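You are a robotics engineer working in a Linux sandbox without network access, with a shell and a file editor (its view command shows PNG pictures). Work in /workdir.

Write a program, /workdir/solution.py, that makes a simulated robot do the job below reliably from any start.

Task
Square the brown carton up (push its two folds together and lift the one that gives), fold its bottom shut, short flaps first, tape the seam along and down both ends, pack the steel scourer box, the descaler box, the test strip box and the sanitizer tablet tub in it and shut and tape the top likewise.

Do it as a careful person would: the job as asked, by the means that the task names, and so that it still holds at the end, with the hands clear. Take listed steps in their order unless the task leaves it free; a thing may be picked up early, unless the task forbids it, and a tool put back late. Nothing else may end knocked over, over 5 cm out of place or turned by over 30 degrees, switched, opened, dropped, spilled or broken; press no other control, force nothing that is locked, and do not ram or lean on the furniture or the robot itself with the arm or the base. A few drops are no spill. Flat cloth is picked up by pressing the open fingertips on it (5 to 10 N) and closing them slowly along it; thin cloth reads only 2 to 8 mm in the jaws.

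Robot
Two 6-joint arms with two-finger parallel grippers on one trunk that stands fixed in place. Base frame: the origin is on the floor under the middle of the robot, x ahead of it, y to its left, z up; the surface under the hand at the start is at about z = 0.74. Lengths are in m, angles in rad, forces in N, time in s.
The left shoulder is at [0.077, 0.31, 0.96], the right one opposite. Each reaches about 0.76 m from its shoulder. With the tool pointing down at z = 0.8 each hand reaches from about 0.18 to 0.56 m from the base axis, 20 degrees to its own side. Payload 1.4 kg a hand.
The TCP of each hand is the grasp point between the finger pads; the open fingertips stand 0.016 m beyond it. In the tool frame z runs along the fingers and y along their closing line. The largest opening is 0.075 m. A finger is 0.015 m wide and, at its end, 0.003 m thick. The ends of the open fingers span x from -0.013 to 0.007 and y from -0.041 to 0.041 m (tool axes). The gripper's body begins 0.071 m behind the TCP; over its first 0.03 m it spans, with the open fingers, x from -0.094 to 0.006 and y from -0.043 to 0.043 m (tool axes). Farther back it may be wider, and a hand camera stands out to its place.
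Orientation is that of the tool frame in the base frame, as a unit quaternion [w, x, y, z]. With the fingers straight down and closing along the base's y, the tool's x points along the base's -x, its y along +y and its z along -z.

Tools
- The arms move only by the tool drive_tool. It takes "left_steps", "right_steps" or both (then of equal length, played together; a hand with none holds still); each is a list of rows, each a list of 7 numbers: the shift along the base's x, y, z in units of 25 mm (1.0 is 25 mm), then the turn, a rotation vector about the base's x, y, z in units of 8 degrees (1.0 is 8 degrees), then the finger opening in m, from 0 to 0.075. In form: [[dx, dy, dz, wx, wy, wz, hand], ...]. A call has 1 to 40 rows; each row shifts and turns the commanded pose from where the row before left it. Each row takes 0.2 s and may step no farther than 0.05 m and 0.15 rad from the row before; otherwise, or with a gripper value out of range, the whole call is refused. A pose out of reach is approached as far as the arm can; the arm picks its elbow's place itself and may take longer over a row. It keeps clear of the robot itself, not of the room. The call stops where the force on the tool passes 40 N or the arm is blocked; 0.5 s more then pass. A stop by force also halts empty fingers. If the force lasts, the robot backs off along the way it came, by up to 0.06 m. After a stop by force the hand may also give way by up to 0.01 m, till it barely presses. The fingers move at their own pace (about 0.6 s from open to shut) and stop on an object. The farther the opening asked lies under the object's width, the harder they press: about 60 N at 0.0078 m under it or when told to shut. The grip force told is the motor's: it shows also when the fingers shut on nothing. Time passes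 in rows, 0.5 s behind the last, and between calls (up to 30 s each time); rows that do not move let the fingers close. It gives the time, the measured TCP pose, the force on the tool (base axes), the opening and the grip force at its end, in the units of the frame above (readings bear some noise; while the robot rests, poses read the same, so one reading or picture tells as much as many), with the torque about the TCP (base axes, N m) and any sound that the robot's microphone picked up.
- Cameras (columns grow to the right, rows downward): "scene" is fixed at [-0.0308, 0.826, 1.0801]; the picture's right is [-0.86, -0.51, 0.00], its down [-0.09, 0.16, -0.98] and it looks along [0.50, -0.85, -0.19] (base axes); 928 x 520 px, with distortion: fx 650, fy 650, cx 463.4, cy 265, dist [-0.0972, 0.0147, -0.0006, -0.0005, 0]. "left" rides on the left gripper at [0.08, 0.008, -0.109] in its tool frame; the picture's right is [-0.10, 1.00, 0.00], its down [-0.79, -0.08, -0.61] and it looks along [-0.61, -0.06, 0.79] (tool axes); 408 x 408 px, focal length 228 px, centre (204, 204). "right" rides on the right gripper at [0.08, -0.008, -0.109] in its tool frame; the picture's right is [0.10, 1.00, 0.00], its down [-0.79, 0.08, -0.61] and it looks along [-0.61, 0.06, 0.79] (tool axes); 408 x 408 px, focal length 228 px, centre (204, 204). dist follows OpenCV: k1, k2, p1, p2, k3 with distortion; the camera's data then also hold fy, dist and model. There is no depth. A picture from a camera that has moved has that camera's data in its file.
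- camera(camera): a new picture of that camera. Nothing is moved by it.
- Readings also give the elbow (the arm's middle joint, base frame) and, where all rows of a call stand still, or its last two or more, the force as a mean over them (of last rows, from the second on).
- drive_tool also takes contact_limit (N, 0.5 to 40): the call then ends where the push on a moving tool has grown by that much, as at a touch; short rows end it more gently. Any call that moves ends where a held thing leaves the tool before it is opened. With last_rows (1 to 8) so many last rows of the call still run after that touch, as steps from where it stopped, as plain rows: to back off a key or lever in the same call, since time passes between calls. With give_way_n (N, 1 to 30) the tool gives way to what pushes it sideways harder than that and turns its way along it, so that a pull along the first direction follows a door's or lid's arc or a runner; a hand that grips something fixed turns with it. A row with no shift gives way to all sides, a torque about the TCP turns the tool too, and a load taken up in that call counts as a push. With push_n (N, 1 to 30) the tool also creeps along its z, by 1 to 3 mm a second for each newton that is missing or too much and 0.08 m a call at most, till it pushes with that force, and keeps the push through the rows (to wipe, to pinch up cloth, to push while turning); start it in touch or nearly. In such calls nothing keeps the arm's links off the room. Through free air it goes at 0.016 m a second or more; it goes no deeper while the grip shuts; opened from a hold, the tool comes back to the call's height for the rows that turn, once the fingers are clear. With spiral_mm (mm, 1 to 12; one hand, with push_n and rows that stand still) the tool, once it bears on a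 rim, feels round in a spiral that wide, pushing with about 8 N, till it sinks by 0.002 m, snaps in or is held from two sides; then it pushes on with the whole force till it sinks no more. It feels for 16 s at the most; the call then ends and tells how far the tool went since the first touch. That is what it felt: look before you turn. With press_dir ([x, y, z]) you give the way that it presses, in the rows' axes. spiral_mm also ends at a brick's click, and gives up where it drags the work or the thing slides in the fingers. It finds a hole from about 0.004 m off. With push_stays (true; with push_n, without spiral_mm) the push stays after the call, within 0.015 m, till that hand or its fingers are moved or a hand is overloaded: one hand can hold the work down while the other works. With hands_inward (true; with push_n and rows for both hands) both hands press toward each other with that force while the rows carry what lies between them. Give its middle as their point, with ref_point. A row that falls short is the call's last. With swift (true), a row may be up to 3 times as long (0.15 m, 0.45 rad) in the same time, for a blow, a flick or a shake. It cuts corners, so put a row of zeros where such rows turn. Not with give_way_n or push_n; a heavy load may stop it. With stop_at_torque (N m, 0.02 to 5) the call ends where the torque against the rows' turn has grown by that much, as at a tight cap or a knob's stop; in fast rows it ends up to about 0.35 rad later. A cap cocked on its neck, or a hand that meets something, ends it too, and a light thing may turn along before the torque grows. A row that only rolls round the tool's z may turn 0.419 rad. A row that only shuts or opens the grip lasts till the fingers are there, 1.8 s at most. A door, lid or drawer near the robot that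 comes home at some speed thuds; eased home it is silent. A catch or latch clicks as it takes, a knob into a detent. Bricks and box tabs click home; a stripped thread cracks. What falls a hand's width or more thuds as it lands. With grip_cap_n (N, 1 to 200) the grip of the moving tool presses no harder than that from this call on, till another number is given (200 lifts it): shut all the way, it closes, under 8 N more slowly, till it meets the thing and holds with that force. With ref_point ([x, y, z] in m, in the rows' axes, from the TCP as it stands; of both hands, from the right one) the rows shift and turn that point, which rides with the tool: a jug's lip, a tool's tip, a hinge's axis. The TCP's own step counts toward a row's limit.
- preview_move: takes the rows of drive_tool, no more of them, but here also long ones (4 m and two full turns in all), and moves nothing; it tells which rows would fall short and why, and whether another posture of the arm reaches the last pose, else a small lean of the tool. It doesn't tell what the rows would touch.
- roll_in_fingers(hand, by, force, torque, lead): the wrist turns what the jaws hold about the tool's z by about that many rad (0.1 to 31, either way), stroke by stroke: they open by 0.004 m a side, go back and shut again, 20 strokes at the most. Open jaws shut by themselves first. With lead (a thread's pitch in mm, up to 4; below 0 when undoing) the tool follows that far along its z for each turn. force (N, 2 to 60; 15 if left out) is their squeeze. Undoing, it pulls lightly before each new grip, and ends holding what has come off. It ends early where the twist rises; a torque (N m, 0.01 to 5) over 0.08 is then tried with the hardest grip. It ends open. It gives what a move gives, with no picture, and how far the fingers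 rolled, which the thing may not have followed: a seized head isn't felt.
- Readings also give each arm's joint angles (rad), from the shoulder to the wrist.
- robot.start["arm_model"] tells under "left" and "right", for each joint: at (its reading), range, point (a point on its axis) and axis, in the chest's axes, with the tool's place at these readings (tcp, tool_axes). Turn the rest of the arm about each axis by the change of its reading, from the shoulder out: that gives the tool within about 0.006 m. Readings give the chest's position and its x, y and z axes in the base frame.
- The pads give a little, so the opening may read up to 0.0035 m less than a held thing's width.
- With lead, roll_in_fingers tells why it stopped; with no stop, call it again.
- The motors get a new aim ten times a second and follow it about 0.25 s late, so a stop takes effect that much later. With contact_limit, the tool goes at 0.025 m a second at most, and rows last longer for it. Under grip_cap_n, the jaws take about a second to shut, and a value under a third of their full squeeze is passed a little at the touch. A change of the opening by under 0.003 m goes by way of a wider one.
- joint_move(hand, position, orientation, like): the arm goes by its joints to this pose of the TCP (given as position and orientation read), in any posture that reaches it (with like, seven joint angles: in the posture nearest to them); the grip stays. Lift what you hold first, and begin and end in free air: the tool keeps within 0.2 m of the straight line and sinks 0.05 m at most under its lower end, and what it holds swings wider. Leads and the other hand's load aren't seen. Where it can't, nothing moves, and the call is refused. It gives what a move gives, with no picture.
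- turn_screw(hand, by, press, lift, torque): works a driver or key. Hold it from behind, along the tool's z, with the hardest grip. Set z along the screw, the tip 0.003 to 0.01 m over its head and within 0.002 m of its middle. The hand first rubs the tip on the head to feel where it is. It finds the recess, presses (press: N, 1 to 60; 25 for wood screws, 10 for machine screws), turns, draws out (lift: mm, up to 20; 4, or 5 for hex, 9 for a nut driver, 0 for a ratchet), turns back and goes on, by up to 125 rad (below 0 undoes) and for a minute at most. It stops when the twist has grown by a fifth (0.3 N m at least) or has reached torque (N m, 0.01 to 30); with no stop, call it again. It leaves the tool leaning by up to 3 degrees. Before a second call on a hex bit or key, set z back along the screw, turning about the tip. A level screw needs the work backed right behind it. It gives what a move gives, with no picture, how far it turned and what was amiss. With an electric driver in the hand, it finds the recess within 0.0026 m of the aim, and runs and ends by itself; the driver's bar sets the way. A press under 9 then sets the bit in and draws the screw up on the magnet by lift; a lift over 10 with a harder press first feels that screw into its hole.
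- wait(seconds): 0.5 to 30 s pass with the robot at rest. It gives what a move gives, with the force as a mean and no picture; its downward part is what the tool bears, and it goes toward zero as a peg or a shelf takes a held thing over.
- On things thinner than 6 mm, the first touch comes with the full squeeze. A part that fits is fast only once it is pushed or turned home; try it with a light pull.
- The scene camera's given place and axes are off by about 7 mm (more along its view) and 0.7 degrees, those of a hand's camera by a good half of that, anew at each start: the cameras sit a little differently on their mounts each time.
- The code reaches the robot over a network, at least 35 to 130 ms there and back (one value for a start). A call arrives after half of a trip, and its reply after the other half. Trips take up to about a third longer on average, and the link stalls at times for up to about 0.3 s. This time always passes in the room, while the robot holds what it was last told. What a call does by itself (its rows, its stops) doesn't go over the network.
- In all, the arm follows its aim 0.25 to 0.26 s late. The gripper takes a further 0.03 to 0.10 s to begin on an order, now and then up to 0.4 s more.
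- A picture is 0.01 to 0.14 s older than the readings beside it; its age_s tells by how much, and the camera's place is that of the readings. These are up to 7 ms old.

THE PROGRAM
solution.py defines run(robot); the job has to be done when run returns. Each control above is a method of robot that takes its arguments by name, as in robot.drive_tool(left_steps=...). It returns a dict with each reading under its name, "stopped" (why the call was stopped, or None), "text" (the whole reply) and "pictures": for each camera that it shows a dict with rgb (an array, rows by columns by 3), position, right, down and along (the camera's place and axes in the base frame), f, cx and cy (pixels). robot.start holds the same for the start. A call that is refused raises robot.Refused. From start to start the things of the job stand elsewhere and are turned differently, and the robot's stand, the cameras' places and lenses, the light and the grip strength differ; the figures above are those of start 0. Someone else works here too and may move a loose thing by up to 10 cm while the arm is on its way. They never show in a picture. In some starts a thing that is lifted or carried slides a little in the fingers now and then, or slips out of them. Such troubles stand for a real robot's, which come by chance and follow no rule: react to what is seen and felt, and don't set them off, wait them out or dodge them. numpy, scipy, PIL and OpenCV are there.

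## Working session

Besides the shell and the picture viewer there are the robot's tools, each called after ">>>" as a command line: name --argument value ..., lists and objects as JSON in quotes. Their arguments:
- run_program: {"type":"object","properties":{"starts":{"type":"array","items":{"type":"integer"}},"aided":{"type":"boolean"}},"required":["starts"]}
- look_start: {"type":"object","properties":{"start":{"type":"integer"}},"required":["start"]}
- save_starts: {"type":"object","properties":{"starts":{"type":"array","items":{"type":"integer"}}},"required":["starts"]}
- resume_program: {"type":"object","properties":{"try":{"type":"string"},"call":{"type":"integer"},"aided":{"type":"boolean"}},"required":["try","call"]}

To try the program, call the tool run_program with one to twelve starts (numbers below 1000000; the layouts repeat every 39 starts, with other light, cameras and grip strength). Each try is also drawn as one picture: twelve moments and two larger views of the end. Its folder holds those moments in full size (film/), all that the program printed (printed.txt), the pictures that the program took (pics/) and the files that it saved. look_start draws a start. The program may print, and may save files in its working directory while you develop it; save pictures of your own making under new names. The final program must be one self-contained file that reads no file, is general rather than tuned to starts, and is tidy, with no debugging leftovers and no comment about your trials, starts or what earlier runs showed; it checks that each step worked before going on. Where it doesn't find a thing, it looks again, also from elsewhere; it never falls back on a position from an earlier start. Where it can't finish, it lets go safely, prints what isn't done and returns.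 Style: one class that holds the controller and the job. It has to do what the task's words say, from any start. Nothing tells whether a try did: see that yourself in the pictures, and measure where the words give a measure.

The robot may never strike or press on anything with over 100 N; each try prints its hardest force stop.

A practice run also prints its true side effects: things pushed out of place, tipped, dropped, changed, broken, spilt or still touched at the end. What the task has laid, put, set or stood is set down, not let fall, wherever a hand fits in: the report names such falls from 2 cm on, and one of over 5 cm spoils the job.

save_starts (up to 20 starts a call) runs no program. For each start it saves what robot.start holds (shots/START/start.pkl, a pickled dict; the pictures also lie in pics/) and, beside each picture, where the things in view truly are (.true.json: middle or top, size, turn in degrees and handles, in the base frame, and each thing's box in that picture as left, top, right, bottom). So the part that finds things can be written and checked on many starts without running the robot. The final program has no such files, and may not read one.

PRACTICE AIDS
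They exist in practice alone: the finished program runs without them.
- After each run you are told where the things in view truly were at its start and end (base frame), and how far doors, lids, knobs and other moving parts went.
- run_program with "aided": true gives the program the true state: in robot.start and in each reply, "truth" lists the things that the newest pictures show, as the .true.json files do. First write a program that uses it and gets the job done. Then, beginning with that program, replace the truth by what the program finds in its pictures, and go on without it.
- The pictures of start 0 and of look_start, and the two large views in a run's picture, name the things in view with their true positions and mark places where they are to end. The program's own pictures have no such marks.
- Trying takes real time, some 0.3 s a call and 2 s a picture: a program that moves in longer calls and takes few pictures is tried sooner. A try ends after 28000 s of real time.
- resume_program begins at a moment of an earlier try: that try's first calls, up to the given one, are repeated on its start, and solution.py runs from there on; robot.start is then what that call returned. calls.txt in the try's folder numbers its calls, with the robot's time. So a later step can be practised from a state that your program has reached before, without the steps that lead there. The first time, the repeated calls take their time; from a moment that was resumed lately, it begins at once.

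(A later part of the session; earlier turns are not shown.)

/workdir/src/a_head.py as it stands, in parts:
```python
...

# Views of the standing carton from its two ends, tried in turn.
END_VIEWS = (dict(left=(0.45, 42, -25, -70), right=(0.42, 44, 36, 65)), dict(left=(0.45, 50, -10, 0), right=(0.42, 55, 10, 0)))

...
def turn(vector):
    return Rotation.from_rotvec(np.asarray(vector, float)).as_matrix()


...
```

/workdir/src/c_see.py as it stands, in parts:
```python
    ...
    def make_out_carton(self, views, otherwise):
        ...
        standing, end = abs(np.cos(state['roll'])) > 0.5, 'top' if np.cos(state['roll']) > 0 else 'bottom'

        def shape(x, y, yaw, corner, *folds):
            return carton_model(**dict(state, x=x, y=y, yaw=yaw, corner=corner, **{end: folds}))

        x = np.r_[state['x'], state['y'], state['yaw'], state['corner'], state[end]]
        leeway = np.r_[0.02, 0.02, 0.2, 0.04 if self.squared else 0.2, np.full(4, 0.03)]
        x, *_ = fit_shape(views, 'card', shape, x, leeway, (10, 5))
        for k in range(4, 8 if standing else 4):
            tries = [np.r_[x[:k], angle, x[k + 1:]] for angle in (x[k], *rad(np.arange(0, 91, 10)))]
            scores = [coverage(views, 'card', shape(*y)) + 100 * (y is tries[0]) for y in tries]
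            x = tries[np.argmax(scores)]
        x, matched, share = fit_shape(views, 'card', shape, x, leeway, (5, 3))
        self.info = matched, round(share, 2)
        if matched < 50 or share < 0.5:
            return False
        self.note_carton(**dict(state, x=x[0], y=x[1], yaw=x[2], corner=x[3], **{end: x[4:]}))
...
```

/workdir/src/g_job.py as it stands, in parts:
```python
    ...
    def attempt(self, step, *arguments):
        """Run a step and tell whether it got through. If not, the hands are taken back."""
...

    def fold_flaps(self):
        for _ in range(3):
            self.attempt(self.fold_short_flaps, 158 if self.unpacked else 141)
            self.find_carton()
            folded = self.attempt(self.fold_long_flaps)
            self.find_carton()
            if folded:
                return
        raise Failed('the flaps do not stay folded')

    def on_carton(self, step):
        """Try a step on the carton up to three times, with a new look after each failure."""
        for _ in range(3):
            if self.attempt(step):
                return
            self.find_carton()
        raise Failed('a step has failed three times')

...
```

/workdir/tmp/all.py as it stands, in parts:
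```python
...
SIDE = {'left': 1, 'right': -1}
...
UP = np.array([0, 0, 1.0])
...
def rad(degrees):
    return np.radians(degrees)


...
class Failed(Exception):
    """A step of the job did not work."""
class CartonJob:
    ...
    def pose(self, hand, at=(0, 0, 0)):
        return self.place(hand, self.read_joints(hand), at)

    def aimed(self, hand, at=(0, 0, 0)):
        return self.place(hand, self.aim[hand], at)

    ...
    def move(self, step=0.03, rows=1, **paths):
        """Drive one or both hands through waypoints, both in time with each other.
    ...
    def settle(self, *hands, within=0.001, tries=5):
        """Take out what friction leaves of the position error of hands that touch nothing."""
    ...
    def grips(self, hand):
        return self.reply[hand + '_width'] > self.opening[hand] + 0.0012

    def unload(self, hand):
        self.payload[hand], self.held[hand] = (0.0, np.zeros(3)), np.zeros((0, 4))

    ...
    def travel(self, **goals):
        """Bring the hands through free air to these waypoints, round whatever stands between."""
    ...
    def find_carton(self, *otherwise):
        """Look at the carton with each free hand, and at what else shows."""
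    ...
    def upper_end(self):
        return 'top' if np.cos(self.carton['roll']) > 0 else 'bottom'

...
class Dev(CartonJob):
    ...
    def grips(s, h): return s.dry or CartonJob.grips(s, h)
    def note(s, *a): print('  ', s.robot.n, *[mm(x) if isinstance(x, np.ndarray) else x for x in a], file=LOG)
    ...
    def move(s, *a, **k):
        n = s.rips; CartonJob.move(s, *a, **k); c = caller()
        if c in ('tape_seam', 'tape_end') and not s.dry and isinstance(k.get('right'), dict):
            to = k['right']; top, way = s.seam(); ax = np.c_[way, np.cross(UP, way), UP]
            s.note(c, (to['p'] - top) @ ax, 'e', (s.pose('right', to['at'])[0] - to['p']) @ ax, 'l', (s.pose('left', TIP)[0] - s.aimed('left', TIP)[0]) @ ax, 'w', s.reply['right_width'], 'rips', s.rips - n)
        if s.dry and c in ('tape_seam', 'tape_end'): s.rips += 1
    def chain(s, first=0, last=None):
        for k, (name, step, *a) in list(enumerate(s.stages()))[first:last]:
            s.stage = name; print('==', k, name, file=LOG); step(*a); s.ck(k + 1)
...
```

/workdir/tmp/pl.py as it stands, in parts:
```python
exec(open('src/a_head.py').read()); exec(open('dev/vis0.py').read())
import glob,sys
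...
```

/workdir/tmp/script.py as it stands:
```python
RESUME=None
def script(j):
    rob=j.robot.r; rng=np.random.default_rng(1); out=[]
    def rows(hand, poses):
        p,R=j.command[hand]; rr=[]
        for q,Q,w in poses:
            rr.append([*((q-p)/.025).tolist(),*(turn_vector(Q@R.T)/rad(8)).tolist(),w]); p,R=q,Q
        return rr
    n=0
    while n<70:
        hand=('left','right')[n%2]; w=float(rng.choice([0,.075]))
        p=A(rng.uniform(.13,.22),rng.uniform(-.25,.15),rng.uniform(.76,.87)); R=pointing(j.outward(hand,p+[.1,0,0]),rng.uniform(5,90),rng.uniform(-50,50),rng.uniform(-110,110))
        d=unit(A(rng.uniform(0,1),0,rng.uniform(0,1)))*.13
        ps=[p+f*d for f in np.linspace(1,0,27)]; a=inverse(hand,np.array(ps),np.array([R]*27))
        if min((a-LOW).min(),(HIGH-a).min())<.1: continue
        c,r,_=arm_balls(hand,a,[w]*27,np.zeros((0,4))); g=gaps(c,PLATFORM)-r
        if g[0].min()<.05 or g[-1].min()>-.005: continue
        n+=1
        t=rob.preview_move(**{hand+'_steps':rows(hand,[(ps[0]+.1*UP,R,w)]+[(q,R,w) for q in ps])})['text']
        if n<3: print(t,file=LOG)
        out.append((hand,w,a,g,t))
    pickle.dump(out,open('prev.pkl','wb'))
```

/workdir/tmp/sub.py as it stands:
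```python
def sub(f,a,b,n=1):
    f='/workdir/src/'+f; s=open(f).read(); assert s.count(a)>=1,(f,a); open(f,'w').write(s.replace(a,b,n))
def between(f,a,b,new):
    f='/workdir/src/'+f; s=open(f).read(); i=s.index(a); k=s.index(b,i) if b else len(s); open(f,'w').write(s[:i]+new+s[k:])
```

```bash
cd /workdir; cat > tmp/e1.py <<'E'
exec(open('tmp/sub.py').read())
sub('c_see.py',"for k in range(4, 8 if standing else 4):","for k in (4, 6) if standing else ():")
sub('a_head.py','''# Views of the standing carton from its two ends, tried in turn.
END_VIEWS = (dict(left=(0.45, 42, -25, -70), right=(0.42, 44, 36, 65)), dict(left=(0.45, 50, -10, 0), right=(0.42, 55, 10, 0)))''',
'''# Views of the squared carton, tried in turn.
CARTON_VIEWS = (dict(left=(0.45, 42, -25, -70), right=(0.41, 40, 0, 0)), dict(left=(0.45, 50, -10, 0), right=(0.36, 48, 25, -20)))''')
sub('c_see.py','END_VIEWS','CARTON_VIEWS')
E
python3 tmp/e1.py; cat src/f_pack.py; cat tmp/da.sh
```

```text
    # ------------------------------------------------------------------ packing

    def note_item(self, name, p, yaw, size):
        self.items[name] = p, yaw, size
        self.obstacles[name] = [block(p + size[2] / 2 * UP, size, rz(yaw))]

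    def gripping(self, name, p, yaw, tilt, shift, lean, lift, play):
        """The waypoint with the fingers about an item that stands there. The hand tilts toward its camera, along the item."""
        length, width, height = self.items[name][2]
        lift += max(height - 0.01, 0.02) + width / 2 * abs(rad(lean))
        return dict(p=p + shift * (length - width + 0.01) * heading(yaw) + lift * UP, w=min(OPEN, width + play),
                    R=rz(yaw) @ rx(rad(lean)) @ ry(-rad(tilt)) @ DOWN, spare=0.002, apart=True)

    def plan_carry(self, name, hand, setting_down, usual, spread, but):
        """The best way for this hand to take the item and go on as `setting_down` says, and its worst shortfall."""
        p, yaw, size = self.items[name]
        out = self.outward(hand, p)
        ways, leeway = ([np.arctan2(out[1], out[0])], 50) if size[0] == size[1] else ([yaw, yaw + np.pi], 6)
        best = None, np.inf
        for way in (way for way in ways if heading(way) @ out > -0.6):
            def plan(tilt, shift, swing, lean, *rest):
                take = [dict(self.gripping(name, p, way + rad(swing), tilt, shift, lean, lift, 0.024), avoid=self.obstacles['carton']) for lift in (0.06, 0)]
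                return {hand: take + setting_down(tilt, shift, *rest)}

            x, worst = self.choose(plan, [22, 0, 0, 0, *usual], [spread[0], 0.25, leeway, 4, *spread[1:]], but=[name, *but], tries=2)
            if worst < best[1]:
                best = plan(*x)[hand], worst
        return best

    def berth(self, name):
        middle, u, v = self.carton_axes()
        return np.r_[middle[:2], TABLE + 2 * BOARD] + BERTHS[name] @ np.array([u, v])

    def plan_stowing(self, name):
        """The right hand's way with the item from the table to its berth. Boxes at the ends are lowered clear of the wall and slid up to it."""
        middle, u, v = self.carton_axes()
        along = BERTHS[name][0]
        berth, yaw, inward = self.berth(name), self.carton['yaw'] + np.pi * (along < 0), -np.sign(along) * (abs(along) > 0.05) * u
        rim = HEIGHT + FLAP + BOARD
        walls = np.array([block(np.r_[middle[:2], TABLE + rim / 2] + (half + 0.03) * way, (0.06, 0.3, rim), np.c_[way, np.cross(UP, way), UP])
                          for half, out in ((LENGTH / 2, u), (WIDTH / 2, v)) for way in (out, -out)])

        def setting_down(tilt, shift, lean_above, lean, steeper):
            stages = ((lean_above, rim + 0.015, 0.016), ((lean + lean_above) / 2, rim - 0.06, 0.016), (lean, 0.05, 0.012), (lean, 0.006, 0.012), (lean, 0, 0))
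            return [dict(self.gripping(name, berth + gap * inward, yaw, tilt - steeper, shift, angle, lift, 0.008), avoid=walls) for angle, lift, gap in stages]

        return self.plan_carry(name, 'right', setting_down, [0, 0, 0], [12, 9, 9, 4], ['carton'])

    def plan_relay(self, name):
        """The left hand's way with the item to a free place from where the right hand can stow it."""
        p, yaw, size = self.items[name]
        spots = np.array([(x, y, TABLE + 0.03) for x in np.arange(max(self.edge, 0.25) + 0.04, 0.46, 0.02) for y in np.arange(-0.08, 0.13, 0.02)])
        room = gaps(spots, self.slabs(name, 'table')) - 0.05
        far = np.max([np.linalg.norm((spots - arm_base(hand))[:, :2], axis=1) for hand in SIDE], 0)
        order = [k for k in np.argsort(np.maximum(far, 0.43) - 3 * np.minimum(room, 0.035)) if room[k] > 0.01]
        best, least = None, 0.9
        for k, way in itertools.product(order[:6:2], rad([-35, -70, 10])):
            spot = np.r_[spots[k, :2], TABLE]

            def setting_down(tilt, shift, lean, swing):
                return [self.gripping(name, spot, way + rad(swing), tilt, shift, lean, lift, 0.022) for lift in (0.06, 0.04, 0.02, 0)]

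            path, worst = self.plan_carry(name, 'left', setting_down, [0, 0], [20, 3, 6], [])
            self.note_item(name, spot, way, size)
            worst = max(worst, self.plan_stowing(name)[1] if worst < least else 1)
            self.note_item(name, p, yaw, size)
            if worst < least:
                best, least = (path, spot, way), worst
            if least < 0.5:
                break
        return best

    def carry_item(self, name, hand, path):
        """Take the item and set it down along this path; tells whether it was still there to be taken."""
        over, at, above, *lower, down = path
        p, yaw, size = self.items[name]
        self.travel(**{hand: dict(over, w=OPEN)})
        if not self.make_out_item([self.look(hand)], name):
            raise Failed(f'the {name} is not where it was')
        now, turned, size_now = self.items[name]
        turned = ((turned - yaw + np.pi / 2) % np.pi - np.pi / 2) * (size[0] > size[1])
        if size_now != size or np.linalg.norm(now - p) > 0.02 or abs(turned) > rad(10):
            return False
        over, at = (dict(to, p=now + rz(turned) @ (to['p'] - p), R=rz(turned) @ to['R']) for to in (over, at))
        self.move(0.012, **{hand: [dict(over, p=over['p'] - 0.015 * UP), at]})
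        self.settle(hand, within=0.002, tries=2)
        self.move(rows=4, **{hand: dict(w=size[1] - 0.006)})
        if not -0.005 < self.reply[hand + '_width'] - size[1] < 0.006:
            self.move(rows=3, **{hand: at})
            raise Failed(f'the {name} is not in the fingers')
        corners = self.obstacles.pop(name)[0]
        overhang = max(0, PLATFORM[..., 0].max() + 0.02 - corners[:, 0].min())
        corners = (corners - at['p']) @ at['R']
        self.held[hand] = np.c_[corners + 0.3 * (corners.mean(0) - corners), np.full(8, 0.012)]
        self.move(0.015, **{hand: [dict(p=at['p'] + [overhang, 0, lift]) for lift in (0.003, 0.06)]})
        self.travel(**{hand: dict(above, w=self.opening[hand])})
        self.move(0.02, **{hand: [dict(to, w=self.opening[hand]) for to in lower[:-1]]})
        self.settle(hand, within=0.002, tries=2)
        self.move(0.008, **{hand: [dict(to, w=self.opening[hand]) for to in (lower[-1], down)]})
        self.move(rows=3, **{hand: dict(w=down['w'])})
        self.unload(hand)
        self.move(0.02, **{hand: [dict(p=down['p'] + 0.03 * UP), *lower[-2::-1], above]})
        return True

    def draw_nearer(self, name):
        """Hook a left fingertip behind the nearer end of an item that is out of grasp, and draw it round."""
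        p, yaw, (length, width, height) = self.items[name]
        out = self.outward('left', p)
        along, across = (way * np.copysign(1, way @ out) for way in (heading(yaw), heading(yaw + np.pi / 2)))
        edge = p - 0.7 * (length - width) * along + width / 2 * across + (height - 0.014) * UP

        def plan(*lean):
            return dict(left=[dict(p=edge + pull * out + lift * UP, R=pointing(out, *lean), w=0, at=TIP)
                              for pull, lift in ((0.03, 0.045), (0.03, 0), (-0.05, 0), (-0.035, 0.06))])

        paths = self.planned(plan, [50, 0, 0], [8, 15, 45], but=[name])
        self.travel(left=paths['left'][0])
        self.follow(paths, 1, step=0.008)

    def pack_next(self):
        """Stow the next item if the right hand can take it, or else bring it into its reach."""
        name = self.unpacked[0]
        path, worst = self.plan_stowing(name)
        if worst < 0.9:
            if self.carry_item(name, 'right', path):
                self.move(rows=2, right=dict(w=OPEN))
                self.look('right')
                self.unpacked.remove(name)
            return
        relay = self.plan_relay(name)
        self.park('right')
        if not relay:
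            self.draw_nearer(name)
            self.find_items()
        elif self.carry_item(name, 'left', relay[0]):
            self.note_item(name, *relay[1:], self.items[name][2])
        self.park('left')
#!/bin/bash
# da.sh first last [layouts]
a=$1; b=$2; shift 2; L=(${@:-$(seq 0 38 | grep -v '^12$')}); n=${#L[@]}
(timeout 570 python3 tmp/dryall.py $a $b ${L[@]:0:$((n/2))} > tmp/d0.txt 2>&1 &  timeout 570 python3 tmp/dryall.py $a $b ${L[@]:$((n/2))} > tmp/d1.txt 2>&1; wait); cat tmp/d0.txt tmp/d1.txt | cut -c1-230
```

```bash
cd /workdir; cat > tmp/e1.py <<'E'
exec(open('tmp/sub.py').read())
between('f_pack.py',"        self.move(0.015, **{hand: [dict(p=at['p'] + [overhang, 0, lift]) for lift in (0.003, 0.06)]})","    def draw_nearer",
'''        try:
            self.move(0.015, **{hand: [dict(p=at['p'] + [overhang, 0, lift]) for lift in (0.003, 0.06)]})
            self.set_down(hand, onward)
        except Failed:
            if self.grips(hand):
                if np.linalg.norm((self.aimed(hand)[0] - onward[0]['p'])[:2]) < 0.05:
                    self.move(0.015, **{hand: dict(onward[0], w=self.opening[hand])})
                self.set_down(hand, [dict(at, p=at['p'] + [overhang, 0, lift]) for lift in (0.06, 0.04, 0.02, 0)])
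            raise
        return True

    def set_down(self, hand, path):
        """Lower what the hand holds along this path, let it go and come back."""
        holding = [dict(to, w=self.opening[hand]) for to in path]
        self.travel(**{hand: holding[0]})
        self.move(0.02, **{hand: holding[1:-2]})
        self.settle(hand, within=0.002, tries=2)
        self.move(0.008, **{hand: holding[-2:]})
        self.note('down', self.pose(hand)[0] - path[-1]['p'], self.reply[hand + '_width'])
        if not self.grips(hand) or self.pose(hand)[0][2] > path[-1]['p'][2] + 0.018:
            raise Failed('the item does not come down in its place')
        self.move(rows=3, **{hand: dict(w=path[-1]['w'])})
        self.unload(hand)
        self.move(0.02, **{hand: [dict(p=path[-1]['p'] + 0.03 * UP), *path[-3::-1]]})

''')
sub('f_pack.py',"over, at, above, *lower, down = path","over, at, *onward = path")
between('g_job.py',"    def fold_flaps","    def on_carton",'''    def fold_flaps(self):
        end = self.upper_end()
        for _ in range(4):
            if self.carton[end][::2].max() < rad(20):
                self.attempt(self.fold_short_flaps, 158 if self.unpacked else 141)
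                self.find_carton()
            self.attempt(self.fold_long_flaps)
            self.find_carton()
            if self.carton[end][::2].min() > rad(38):
                return
        raise Failed('the flaps do not stay folded')

''')
s=open('src/g_job.py').read().rstrip('\n')+'''

    def work(self):
        """Do the job. Where it cannot be finished, put the gun back, take the hands away and tell what is left."""
        stages = self.stages()
        for k, (_, step, *arguments) in enumerate(stages):
            try:
                step(*arguments)
            except Exception as failure:
                print(f'Giving up: {failure}. Not done:', '; '.join(name for name, *_ in stages[k:]) + '.')
                self.attempt(self.withdraw)
                if self.gun_home is not None:
                    self.attempt(self.return_gun)
                self.attempt(self.park, *SIDE)
                return
        print('The carton is packed, shut and taped.')
'''
open('src/g_job.py','w').write(s)
E
cat tmp/sub.py; python3 tmp/e1.py; sed -n '/def carry_item/,/def draw_nearer/p' src/f_pack.py | tail -32; cat b.sh; tmp/da.sh 7 9 0 8 25 37
```

```text
def sub(f,a,b,n=1):
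    f='/workdir/src/'+f; s=open(f).read(); assert s.count(a)>=1,(f,a); open(f,'w').write(s.replace(a,b,n))
def between(f,a,b,new):
    f='/workdir/src/'+f; s=open(f).read(); i=s.index(a); k=s.index(b,i) if b else len(s); open(f,'w').write(s[:i]+new+s[k:])
            self.move(rows=3, **{hand: at})
            raise Failed(f'the {name} is not in the fingers')
        corners = self.obstacles.pop(name)[0]
        overhang = max(0, PLATFORM[..., 0].max() + 0.02 - corners[:, 0].min())
        corners = (corners - at['p']) @ at['R']
        self.held[hand] = np.c_[corners + 0.3 * (corners.mean(0) - corners), np.full(8, 0.012)]
        try:
            self.move(0.015, **{hand: [dict(p=at['p'] + [overhang, 0, lift]) for lift in (0.003, 0.06)]})
            self.set_down(hand, onward)
        except Failed:
            if self.grips(hand):
                if np.linalg.norm((self.aimed(hand)[0] - onward[0]['p'])[:2]) < 0.05:
                    self.move(0.015, **{hand: dict(onward[0], w=self.opening[hand])})
                self.set_down(hand, [dict(at, p=at['p'] + [overhang, 0, lift]) for lift in (0.06, 0.04, 0.02, 0)])
            raise
        return True

    def set_down(self, hand, path):
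        """Lower what the hand holds along this path, let it go and come back."""
        holding = [dict(to, w=self.opening[hand]) for to in path]
        self.travel(**{hand: holding[0]})
        self.move(0.02, **{hand: holding[1:-2]})
        self.settle(hand, within=0.002, tries=2)
        self.move(0.008, **{hand: holding[-2:]})
        self.note('down', self.pose(hand)[0] - path[-1]['p'], self.reply[hand + '_width'])
        if not self.grips(hand) or self.pose(hand)[0][2] > path[-1]['p'][2] + 0.018:
            raise Failed('the item does not come down in its place')
        self.move(rows=3, **{hand: dict(w=path[-1]['w'])})
        self.unload(hand)
        self.move(0.02, **{hand: [dict(p=path[-1]['p'] + 0.03 * UP), *path[-3::-1]]})

    def draw_nearer(self, name):
#!/bin/bash
# ./b.sh <<E (RESUME=..., def script(j)) E  -> solution.py
cat > tmp/script.py; cat src/[a-z]_*.py tmp/script.py > solution.py; python3 -m py_compile solution.py
0 ok spot [399, -200] -74 14s sim 241
8 ok spot [390, -200] -74 8s sim 213
25 ok spot [386, -195] -75 13s sim 242
37 ok spot [390, -200] -74 11s sim 213
```

```bash
cd /workdir; ./b.sh <<'E'
RESUME=None
def script(j): j.chain(0)
E
```

```text
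(no output)
```

>>> run_program --starts '[0,2,5,8,11,13,16,19,25,29,32,37]' --aided true

```text
start 0: the program ran to its end; ended at 488 s after 229 calls; force stops 0; side effects: none; picture: runs/066_start0/film.png
truly, at the start (base frame, m): brown carton middle [0.491, -0.115, 0.742], turned -90.0 degrees; steel scourer box middle [0.343, 0.089, 0.762], turned -90.0 degrees; brown carton inside top [0.441, -0.114, 0.828], turned -90.0 degrees; descaler box middle [0.61, 0.111, 0.758], turned -96.0 degrees; test strip box middle [0.467, 0.094, 0.753], turned -38.0 degrees; sanitizer tablet tub middle [0.708, 0.07, 0.762], turned 6.0 degrees; brown carton front bottom flap middle [0.392, -0.114, 0.742], turned to 0.0 degrees (shut 90.0, open 0.0); brown carton left bottom flap middle [0.396, -0.079, 0.749], turned to 0.0 degrees (shut 90.0, open 0.0); brown carton back bottom flap middle [0.391, -0.284, 0.752], turned to 0.0 degrees (shut 90.0, open 0.0); brown carton left wall middle [0.491, -0.079, 0.749], turned to 2.0 degrees (shut 90.0, open 0.0); brown carton right bottom flap middle [0.395, -0.319, 0.745], turned to -0.0 degrees (shut 90.0, open 0.0); brown carton back wall middle [0.49, -0.284, 0.752], turned to 178.0 degrees (shut 90.0, open 0.0); blue tea towel middle [0.482, 0.352, 0.764], its own corners [[0.42, 0.448, 0.742], [0.438, 0.317, 0.741], [0.462, 0.25, 0.742], [0.618, 0.431, 0.742]], 27% lying open; brown carton left top flap middle [0.586, -0.08, 0.749], turned to 0.0 degrees (shut 90.0, open 0.0); brown carton front top flap middle [0.589, -0.115, 0.742], turned to 0.0 degrees (shut 90.0, open 0.0); brown carton back top flap middle [0.589, -0.285, 0.752], turned to 0.0 degrees (shut 90.0, open 0.0)
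truly, at the end (base frame, m): brown carton middle [0.399, -0.212, 0.742], turned 107.0 degrees; steel scourer box middle [0.343, 0.089, 0.762], turned -90.0 degrees; descaler box middle [0.61, 0.111, 0.758], turned -96.0 degrees; test strip box middle [0.524, 0.094, 0.753], turned -38.0 degrees; sanitizer tablet tub middle [0.708, 0.07, 0.762], turned 6.0 degrees; brown carton back top flap middle [0.302, -0.234, 0.915], turned to 0.8 degrees (shut 90.0, open 0.0); brown carton right top flap middle [0.271, -0.12, 0.828], turned to -0.0 degrees (shut 90.0, open 0.0); brown carton back wall middle [0.397, -0.205, 0.915], turned to 92.3 degrees (shut 90.0, open 0.0); brown carton right wall middle [0.362, -0.092, 0.829], turned to 87.7 degrees (shut 90.0, open 0.0); brown carton front top flap middle [0.304, -0.241, 0.742], turned to 0.6 degrees (shut 90.0, open 0.0); brown carton left top flap middle [0.343, -0.353, 0.829], turned to -0.0 degrees (shut 90.0, open 0.0); brown carton back bottom flap middle [0.45, -0.189, 0.872], turned to 90.2 degrees (shut 90.0, open 0.0); brown carton right bottom flap middle [0.422, -0.119, 0.83], turned to 93.3 degrees (shut 90.0, open 0.0); brown carton left wall middle [0.434, -0.325, 0.829], turned to 87.7 degrees (shut 90.0, open 0.0); brown carton front bottom flap middle [0.452, -0.195, 0.785], turned to 90.4 degrees (shut 90.0, open 0.0); red tape gun middle [0.396, -0.58, 0.769], turned 41.0 degrees
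truly, parts that move: brown carton front bottom flap turns from 90 (shut) to 0 (open) degrees: 0 at the start, -1.5 to 90.5 on the way, 90.4 at the end; brown carton left bottom flap turns from 90 (shut) to 0 (open) degrees: 0 at the start, 0 to 168.2 on the way, 99.7 at the end; brown carton back bottom flap turns from 90 (shut) to 0 (open) degrees: 0 at the start, -7.5 to 90.4 on the way, 90.2 at the end; brown carton left wall turns from 90 (shut) to 0 (open) degrees: 2 at the start, 2 to 135 on the way, 87.7 at the end; brown carton right bottom flap turns from 90 (shut) to 0 (open) degrees: -0 at the start, -0 to 157.3 on the way, 93.3 at the end; brown carton back wall turns from 90 (shut) to 0 (open) degrees: 178 at the start, 45 to 178 on the way, 92.3 at the end; brown carton left top flap turns from 90 (shut) to 0 (open) degrees: 0 at the start, 0 to 0 on the way, -0 at the end; brown carton front top flap turns from 90 (shut) to 0 (open) degrees: 0 at the start, -3.6 to 1.7 on the way, 0.6 at the end
220 stand_up Trouble: a move was stopped (out of reach).
END 229 standing it upright Failed('a move was stopped (out of reach)')

start 2: the program ran to its end; ended at 596 s after 291 calls; force stops 0; side effects: none; picture: runs/066_start2/film.png
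truly, at the start (base frame, m): steel scourer box middle [0.227, 0.022, 0.762], turned 179.0 degrees; brown carton inside top [0.313, -0.17, 0.828], turned -89.0 degrees; descaler box middle [0.35, 0.025, 0.758], turned 177.0 degrees; test strip box middle [0.51, 0.141, 0.753], turned -4.0 degrees; sanitizer tablet tub middle [0.461, 0.026, 0.762], turned 116.0 degrees; brown carton back wall middle [0.366, -0.338, 0.752], turned to 178.0 degrees (shut 90.0, open 0.0); blue tea towel middle [0.332, 0.302, 0.764], its own corners [[0.27, 0.398, 0.742], [0.288, 0.267, 0.741], [0.312, 0.2, 0.742], [0.468, 0.381, 0.742]], 27% lying open; brown carton back bottom flap middle [0.268, -0.341, 0.752], turned to 0.0 degrees (shut 90.0, open 0.0); brown carton right wall middle [0.367, -0.373, 0.745], turned to 2.0 degrees (shut 90.0, open 0.0); brown carton right bottom flap middle [0.272, -0.376, 0.745], turned to -0.0 degrees (shut 90.0, open 0.0); brown carton front bottom flap middle [0.263, -0.171, 0.742], turned to 0.0 degrees (shut 90.0, open 0.0); brown carton back top flap middle [0.465, -0.336, 0.752], turned to 0.0 degrees (shut 90.0, open 0.0); brown carton left wall middle [0.361, -0.133, 0.749], turned to 2.0 degrees (shut 90.0, open 0.0); brown carton left bottom flap middle [0.266, -0.136, 0.749], turned to 0.0 degrees (shut 90.0, open 0.0); brown carton front top flap middle [0.461, -0.166, 0.742], turned to 0.0 degrees (shut 90.0, open 0.0); brown carton left top flap middle [0.456, -0.131, 0.749], turned to 0.0 degrees (shut 90.0, open 0.0)
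truly, at the end (base frame, m): brown carton middle [0.361, -0.206, 0.742], turned 105.0 degrees; steel scourer box middle [0.227, 0.022, 0.762], turned 179.0 degrees; descaler box middle [0.35, 0.025, 0.758], turned 177.0 degrees; test strip box middle [0.51, 0.141, 0.753], turned -4.0 degrees; sanitizer tablet tub middle [0.461, 0.026, 0.762], turned 116.0 degrees; brown carton back top flap middle [0.264, -0.226, 0.915], turned to 0.5 degrees (shut 90.0, open 0.0); brown carton back wall middle [0.359, -0.2, 0.915], turned to 92.2 degrees (shut 90.0, open 0.0); brown carton right wall middle [0.329, -0.086, 0.829], turned to 87.8 degrees (shut 90.0, open 0.0); brown carton right bottom flap middle [0.386, -0.115, 0.83], turned to 95.1 degrees (shut 90.0, open 0.0); brown carton right top flap middle [0.237, -0.11, 0.828], turned to -0.0 degrees (shut 90.0, open 0.0); brown carton left top flap middle [0.3, -0.345, 0.829], turned to -0.0 degrees (shut 90.0, open 0.0); brown carton back bottom flap middle [0.413, -0.186, 0.872], turned to 90.4 degrees (shut 90.0, open 0.0); brown carton left wall middle [0.391, -0.321, 0.829], turned to 87.8 degrees (shut 90.0, open 0.0); brown carton front top flap middle [0.265, -0.232, 0.742], turned to 0.4 degrees (shut 90.0, open 0.0); brown carton front bottom flap middle [0.414, -0.192, 0.785], turned to 90.4 degrees (shut 90.0, open 0.0); blue tea towel middle [0.332, 0.302, 0.764], its own corners [[0.27, 0.398, 0.742], [0.288, 0.267, 0.741], [0.312, 0.2, 0.742], [0.468, 0.381, 0.742]], 27% lying open
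truly, parts that move: brown carton back wall turns from 90 (shut) to 0 (open) degrees: 178 at the start, 45 to 178 on the way, 92.2 at the end; brown carton back bottom flap turns from 90 (shut) to 0 (open) degrees: 0 at the start, -8.1 to 90.4 on the way, 90.4 at the end; brown carton right wall turns from 90 (shut) to 0 (open) degrees: 2 at the start, 2 to 135 on the way, 87.8 at the end; brown carton right bottom flap turns from 90 (shut) to 0 (open) degrees: -0 at the start, -0 to 160.2 on the way, 95.1 at the end; brown carton front bottom flap turns from 90 (shut) to 0 (open) degrees: 0 at the start, -1.5 to 90.5 on the way, 90.4 at the end; brown carton back top flap turns from 90 (shut) to 0 (open) degrees: 0 at the start, 0 to 4 on the way, 0.5 at the end; brown carton left wall turns from 90 (shut) to 0 (open) degrees: 2 at the start, 2 to 135 on the way, 87.8 at the end; brown carton left bottom flap turns from 90 (shut) to 0 (open) degrees: 0 at the start, 0 to 167.3 on the way, 99.3 at the end
121 tape_seam Trouble: the tape does not hold the flaps.
246 stand_up Trouble: a move was stopped (out of reach).
256 stand_up Trouble: a move was stopped (out of reach).
272 stand_up Trouble: a move was stopped (out of reach).
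283 stand_up Trouble: a move was stopped (out of reach).
END 290 standing it upright Failed('the carton does not turn over')

start 5: the program ran to its end; ended at 408 s after 253 calls; force stops 1, the hardest at 40 N; side effects: none; picture: runs/066_start5/film.png
truly, at the start (base frame, m): brown carton middle [0.492, 0.012, 0.742], turned -111.0 degrees; steel scourer box middle [0.35, 0.253, 0.762], turned -80.0 degrees; brown carton inside top [0.446, 0.03, 0.828], turned -111.0 degrees; descaler box middle [0.56, 0.266, 0.758], turned 30.0 degrees; test strip box middle [0.441, 0.224, 0.753], turned -99.0 degrees; sanitizer tablet tub middle [0.748, 0.148, 0.762], turned 171.0 degrees; brown carton back bottom flap middle [0.338, -0.11, 0.752], turned to 0.0 degrees (shut 90.0, open 0.0); brown carton right bottom flap middle [0.328, -0.144, 0.745], turned to -0.0 degrees (shut 90.0, open 0.0); brown carton front bottom flap middle [0.4, 0.048, 0.742], turned to 0.0 degrees (shut 90.0, open 0.0); brown carton left bottom flap middle [0.416, 0.079, 0.749], turned to 0.0 degrees (shut 90.0, open 0.0); brown carton back wall middle [0.43, -0.146, 0.752], turned to 178.0 degrees (shut 90.0, open 0.0); brown carton left wall middle [0.505, 0.045, 0.749], turned to 2.0 degrees (shut 90.0, open 0.0); brown carton back top flap middle [0.522, -0.182, 0.752], turned to 0.0 degrees (shut 90.0, open 0.0); blue tea towel middle [0.482, 0.452, 0.764], its own corners [[0.42, 0.548, 0.742], [0.437, 0.417, 0.741], [0.462, 0.351, 0.742], [0.618, 0.532, 0.742]], 27% lying open; brown carton front top flap middle [0.584, -0.024, 0.742], turned to 0.0 degrees (shut 90.0, open 0.0); brown carton left top flap middle [0.593, 0.01, 0.749], turned to 0.0 degrees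 (shut 90.0, open 0.0)
truly, at the end (base frame, m): brown carton middle [0.493, 0.063, 0.742], turned -105.0 degrees; steel scourer box middle [0.35, 0.253, 0.762], turned -80.0 degrees; brown carton inside top [0.445, 0.076, 0.828], turned -105.0 degrees; descaler box middle [0.56, 0.266, 0.758], turned 30.0 degrees; test strip box middle [0.449, 0.247, 0.753], turned -106.0 degrees; sanitizer tablet tub middle [0.748, 0.148, 0.762], turned 171.0 degrees; brown carton back bottom flap middle [0.356, -0.068, 0.795], turned to 0.1 degrees (shut 90.0, open 0.0); brown carton right bottom flap middle [0.349, -0.107, 0.767], turned to -0.1 degrees (shut 90.0, open 0.0); brown carton back wall middle [0.451, -0.094, 0.795], turned to 163.0 degrees (shut 90.0, open 0.0); brown carton left bottom flap middle [0.412, 0.126, 0.77], turned to 0.1 degrees (shut 90.0, open 0.0); brown carton right wall middle [0.441, -0.132, 0.767], turned to 17.0 degrees (shut 90.0, open 0.0); brown carton left wall middle [0.503, 0.101, 0.77], turned to 17.0 degrees (shut 90.0, open 0.0); brown carton front bottom flap middle [0.398, 0.089, 0.742], turned to 0.2 degrees (shut 90.0, open 0.0); brown carton back top flap middle [0.546, -0.119, 0.795], turned to 0.1 degrees (shut 90.0, open 0.0); brown carton right top flap middle [0.532, -0.156, 0.767], turned to 0.3 degrees (shut 90.0, open 0.0); brown carton left top flap middle [0.595, 0.077, 0.77], turned to 0.0 degrees (shut 90.0, open 0.0)
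truly, parts that move: brown carton back bottom flap turns from 90 (shut) to 0 (open) degrees: 0 at the start, 0 to 0.1 on the way, 0.1 at the end; brown carton right bottom flap turns from 90 (shut) to 0 (open) degrees: -0 at the start, -0.1 to -0 on the way, -0.1 at the end; brown carton front bottom flap turns from 90 (shut) to 0 (open) degrees: 0 at the start, 0 to 0.2 on the way, 0.2 at the end; brown carton left bottom flap turns from 90 (shut) to 0 (open) degrees: 0 at the start, 0 to 0.1 on the way, 0.1 at the end; brown carton back wall turns from 90 (shut) to 0 (open) degrees: 178 at the start, 84.3 to 178 on the way, 163 at the end; brown carton left wall turns from 90 (shut) to 0 (open) degrees: 2 at the start, 2 to 95.7 on the way, 17 at the end; brown carton back top flap turns from 90 (shut) to 0 (open) degrees: 0 at the start, 0 to 0.1 on the way, 0.1 at the end; brown carton front top flap turns from 90 (shut) to 0 (open) degrees: 0 at the start, 0 to 0 on the way, 0 at the end
68 square_up Trouble: a move was stopped (stopped in row 4 (left hand): the force on the tool passed its limit at 40 N (the readings are from after the stop); the commanded pose is now the measured one).
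117 square_up Trouble: the fold does not give.
169 square_up Trouble: the fold does not give.
244 square_up Trouble: the fold does not give.
END 253 squaring the carton up Failed('the carton does not stay square')

start 8: the program ran to its end; ended at 453 s after 219 calls; force stops 0; side effects: none; picture: runs/066_start8/film.png
truly, at the start (base frame, m): brown carton middle [0.39, -0.165, 0.742], turned -90.0 degrees; steel scourer box middle [0.263, 0.018, 0.762], turned 106.0 degrees; brown carton inside top [0.34, -0.165, 0.828], turned -90.0 degrees; descaler box middle [0.454, 0.034, 0.758], turned -130.0 degrees; test strip box middle [0.321, 0.119, 0.753], turned -21.0 degrees; sanitizer tablet tub middle [0.557, 0.027, 0.762], turned -147.0 degrees; brown carton front bottom flap middle [0.291, -0.165, 0.742], turned to 0.0 degrees (shut 90.0, open 0.0); brown carton left bottom flap middle [0.295, -0.13, 0.749], turned to 0.0 degrees (shut 90.0, open 0.0); brown carton back bottom flap middle [0.291, -0.335, 0.752], turned to 0.0 degrees (shut 90.0, open 0.0); brown carton left wall middle [0.39, -0.13, 0.749], turned to 2.0 degrees (shut 90.0, open 0.0); brown carton back wall middle [0.39, -0.335, 0.752], turned to 178.0 degrees (shut 90.0, open 0.0); brown carton front top flap middle [0.489, -0.165, 0.742], turned to 0.0 degrees (shut 90.0, open 0.0); brown carton left top flap middle [0.485, -0.13, 0.749], turned to 0.0 degrees (shut 90.0, open 0.0); brown carton back top flap middle [0.489, -0.335, 0.752], turned to 0.0 degrees (shut 90.0, open 0.0); blue tea towel middle [0.382, 0.302, 0.764], its own corners [[0.32, 0.398, 0.742], [0.338, 0.267, 0.741], [0.362, 0.2, 0.742], [0.518, 0.381, 0.742]], 27% lying open; red tape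 gun middle [0.399, -0.54, 0.769], turned 0.0 degrees
truly, at the end (base frame, m): brown carton middle [0.56, -0.134, 0.881], turned 110.0 degrees; steel scourer box middle [0.263, 0.032, 0.762], turned 102.0 degrees; brown carton inside top [0.479, -0.164, 0.931], turned 110.0 degrees; descaler box middle [0.453, 0.034, 0.758], turned -131.0 degrees; test strip box middle [0.321, 0.119, 0.753], turned -21.0 degrees; sanitizer tablet tub middle [0.557, 0.027, 0.762], turned -147.0 degrees; brown carton back bottom flap middle [0.436, -0.173, 0.937], turned to 90.2 degrees (shut 90.0, open 0.0); brown carton back wall middle [0.396, -0.189, 0.881], turned to 92.2 degrees (shut 90.0, open 0.0); brown carton right bottom flap middle [0.449, -0.088, 0.929], turned to 95.9 degrees (shut 90.0, open 0.0); brown carton right wall middle [0.435, -0.047, 0.881], turned to 87.8 degrees (shut 90.0, open 0.0); brown carton left bottom flap middle [0.507, -0.235, 0.925], turned to 100.4 degrees (shut 90.0, open 0.0); brown carton front bottom flap middle [0.52, -0.149, 0.937], turned to 90.5 degrees (shut 90.0, open 0.0); brown carton left wall middle [0.52, -0.275, 0.881], turned to 87.8 degrees (shut 90.0, open 0.0); brown carton back top flap middle [0.396, -0.188, 0.783], turned to 1.0 degrees (shut 90.0, open 0.0); brown carton right top flap middle [0.436, -0.047, 0.787], turned to -0.0 degrees (shut 90.0, open 0.0); brown carton left top flap middle [0.52, -0.275, 0.787], turned to -0.0 degrees (shut 90.0, open 0.0)
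truly, parts that move: brown carton front bottom flap turns from 90 (shut) to 0 (open) degrees: 0 at the start, -0.1 to 90.5 on the way, 90.5 at the end; brown carton left bottom flap turns from 90 (shut) to 0 (open) degrees: 0 at the start, 0 to 166.3 on the way, 100.4 at the end; brown carton back bottom flap turns from 90 (shut) to 0 (open) degrees: 0 at the start, -7 to 90.4 on the way, 90.2 at the end; brown carton left wall turns from 90 (shut) to 0 (open) degrees: 2 at the start, 2 to 135 on the way, 87.8 at the end; brown carton back wall turns from 90 (shut) to 0 (open) degrees: 178 at the start, 45 to 178 on the way, 92.2 at the end; brown carton front top flap turns from 90 (shut) to 0 (open) degrees: 0 at the start, -1.8 to 1.6 on the way, 0.7 at the end; brown carton left top flap turns from 90 (shut) to 0 (open) degrees: 0 at the start, 0 to 0 on the way, -0 at the end; brown carton back top flap turns from 90 (shut) to 0 (open) degrees: 0 at the start, 0 to 3.3 on the way, 1 at the end
185 tape_seam Trouble: a move was stopped (stopped in row 3 (right hand): the held thing left the tool; the commanded pose is now the measured one).
199 tape_seam Trouble: the tape gun cannot be found.
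212 tape_seam Trouble: the tape gun cannot be found.
END 219 taping its bottom Failed('a step has failed three times')

start 11: the program ran to its end; ended at 569 s after 276 calls; force stops 0; side effects: none; picture: runs/066_start11/film.png
truly, at the start (base frame, m): brown carton middle [0.48, -0.067, 0.742], turned -95.0 degrees; steel scourer box middle [0.375, 0.163, 0.762], turned 97.0 degrees; brown carton inside top [0.431, -0.063, 0.828], turned -95.0 degrees; descaler box middle [0.578, 0.14, 0.758], turned -84.0 degrees; test strip box middle [0.463, 0.138, 0.753], turned 97.0 degrees; sanitizer tablet tub middle [0.663, 0.139, 0.762], turned 7.0 degrees; brown carton front bottom flap middle [0.382, -0.058, 0.742], turned to 0.0 degrees (shut 90.0, open 0.0); brown carton back bottom flap middle [0.367, -0.228, 0.752], turned to 0.0 degrees (shut 90.0, open 0.0); brown carton left bottom flap middle [0.389, -0.024, 0.749], turned to 0.0 degrees (shut 90.0, open 0.0); brown carton right bottom flap middle [0.368, -0.263, 0.745], turned to -0.0 degrees (shut 90.0, open 0.0); brown carton back wall middle [0.465, -0.236, 0.752], turned to 178.0 degrees (shut 90.0, open 0.0); brown carton left wall middle [0.483, -0.032, 0.749], turned to 2.0 degrees (shut 90.0, open 0.0); blue tea towel middle [0.482, 0.402, 0.764], its own corners [[0.42, 0.498, 0.742], [0.437, 0.367, 0.741], [0.462, 0.301, 0.742], [0.618, 0.482, 0.742]], 27% lying open; brown carton front top flap middle [0.579, -0.076, 0.742], turned to 0.0 degrees (shut 90.0, open 0.0); brown carton left top flap middle [0.578, -0.04, 0.749], turned to 0.0 degrees (shut 90.0, open 0.0); brown carton back top flap middle [0.564, -0.245, 0.752], turned to 0.0 degrees (shut 90.0, open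 0.0)
truly, at the end (base frame, m): brown carton middle [0.4, -0.207, 0.742], turned 108.0 degrees; steel scourer box middle [0.375, 0.163, 0.762], turned 97.0 degrees; descaler box middle [0.578, 0.14, 0.758], turned -84.0 degrees; test strip box middle [0.463, 0.138, 0.753], turned 97.0 degrees; sanitizer tablet tub middle [0.663, 0.139, 0.762], turned 7.0 degrees; brown carton back top flap middle [0.304, -0.231, 0.915], turned to 0.7 degrees (shut 90.0, open 0.0); brown carton back wall middle [0.398, -0.201, 0.915], turned to 92.2 degrees (shut 90.0, open 0.0); brown carton right wall middle [0.362, -0.088, 0.829], turned to 87.8 degrees (shut 90.0, open 0.0); brown carton right bottom flap middle [0.423, -0.114, 0.83], turned to 91.6 degrees (shut 90.0, open 0.0); brown carton right top flap middle [0.271, -0.117, 0.828], turned to 0.0 degrees (shut 90.0, open 0.0); brown carton left top flap middle [0.345, -0.349, 0.829], turned to 0.0 degrees (shut 90.0, open 0.0); brown carton back bottom flap middle [0.451, -0.184, 0.872], turned to 90.3 degrees (shut 90.0, open 0.0); brown carton left wall middle [0.436, -0.32, 0.829], turned to 87.8 degrees (shut 90.0, open 0.0); brown carton front top flap middle [0.306, -0.237, 0.742], turned to 0.4 degrees (shut 90.0, open 0.0); brown carton front bottom flap middle [0.452, -0.19, 0.785], turned to 90.4 degrees (shut 90.0, open 0.0)
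truly, parts that move: brown carton front bottom flap turns from 90 (shut) to 0 (open) degrees: 0 at the start, -1.5 to 90.5 on the way, 90.4 at the end; brown carton back bottom flap turns from 90 (shut) to 0 (open) degrees: 0 at the start, -8.5 to 90.4 on the way, 90.3 at the end; brown carton left bottom flap turns from 90 (shut) to 0 (open) degrees: 0 at the start, 0 to 165.4 on the way, 98.4 at the end; brown carton right bottom flap turns from 90 (shut) to 0 (open) degrees: -0 at the start, -0 to 154.5 on the way, 91.6 at the end; brown carton back wall turns from 90 (shut) to 0 (open) degrees: 178 at the start, 45 to 178 on the way, 92.2 at the end; brown carton left wall turns from 90 (shut) to 0 (open) degrees: 2 at the start, 2 to 135 on the way, 87.8 at the end; brown carton front top flap turns from 90 (shut) to 0 (open) degrees: 0 at the start, -2.5 to 2.4 on the way, 0.4 at the end; brown carton left top flap turns from 90 (shut) to 0 (open) degrees: 0 at the start, 0 to 0 on the way, 0 at the end
232 stand_up Trouble: a move was stopped (out of reach).
244 stand_up Trouble: a move was stopped (out of reach).
256 stand_up Trouble: a move was stopped (out of reach).
268 stand_up Trouble: a move was stopped (out of reach).
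END 276 standing it upright Failed('the carton does not turn over')

start 13: the program ran to its end; ended at 572 s after 270 calls; force stops 0; side effects: none; picture: runs/066_start13/film.png
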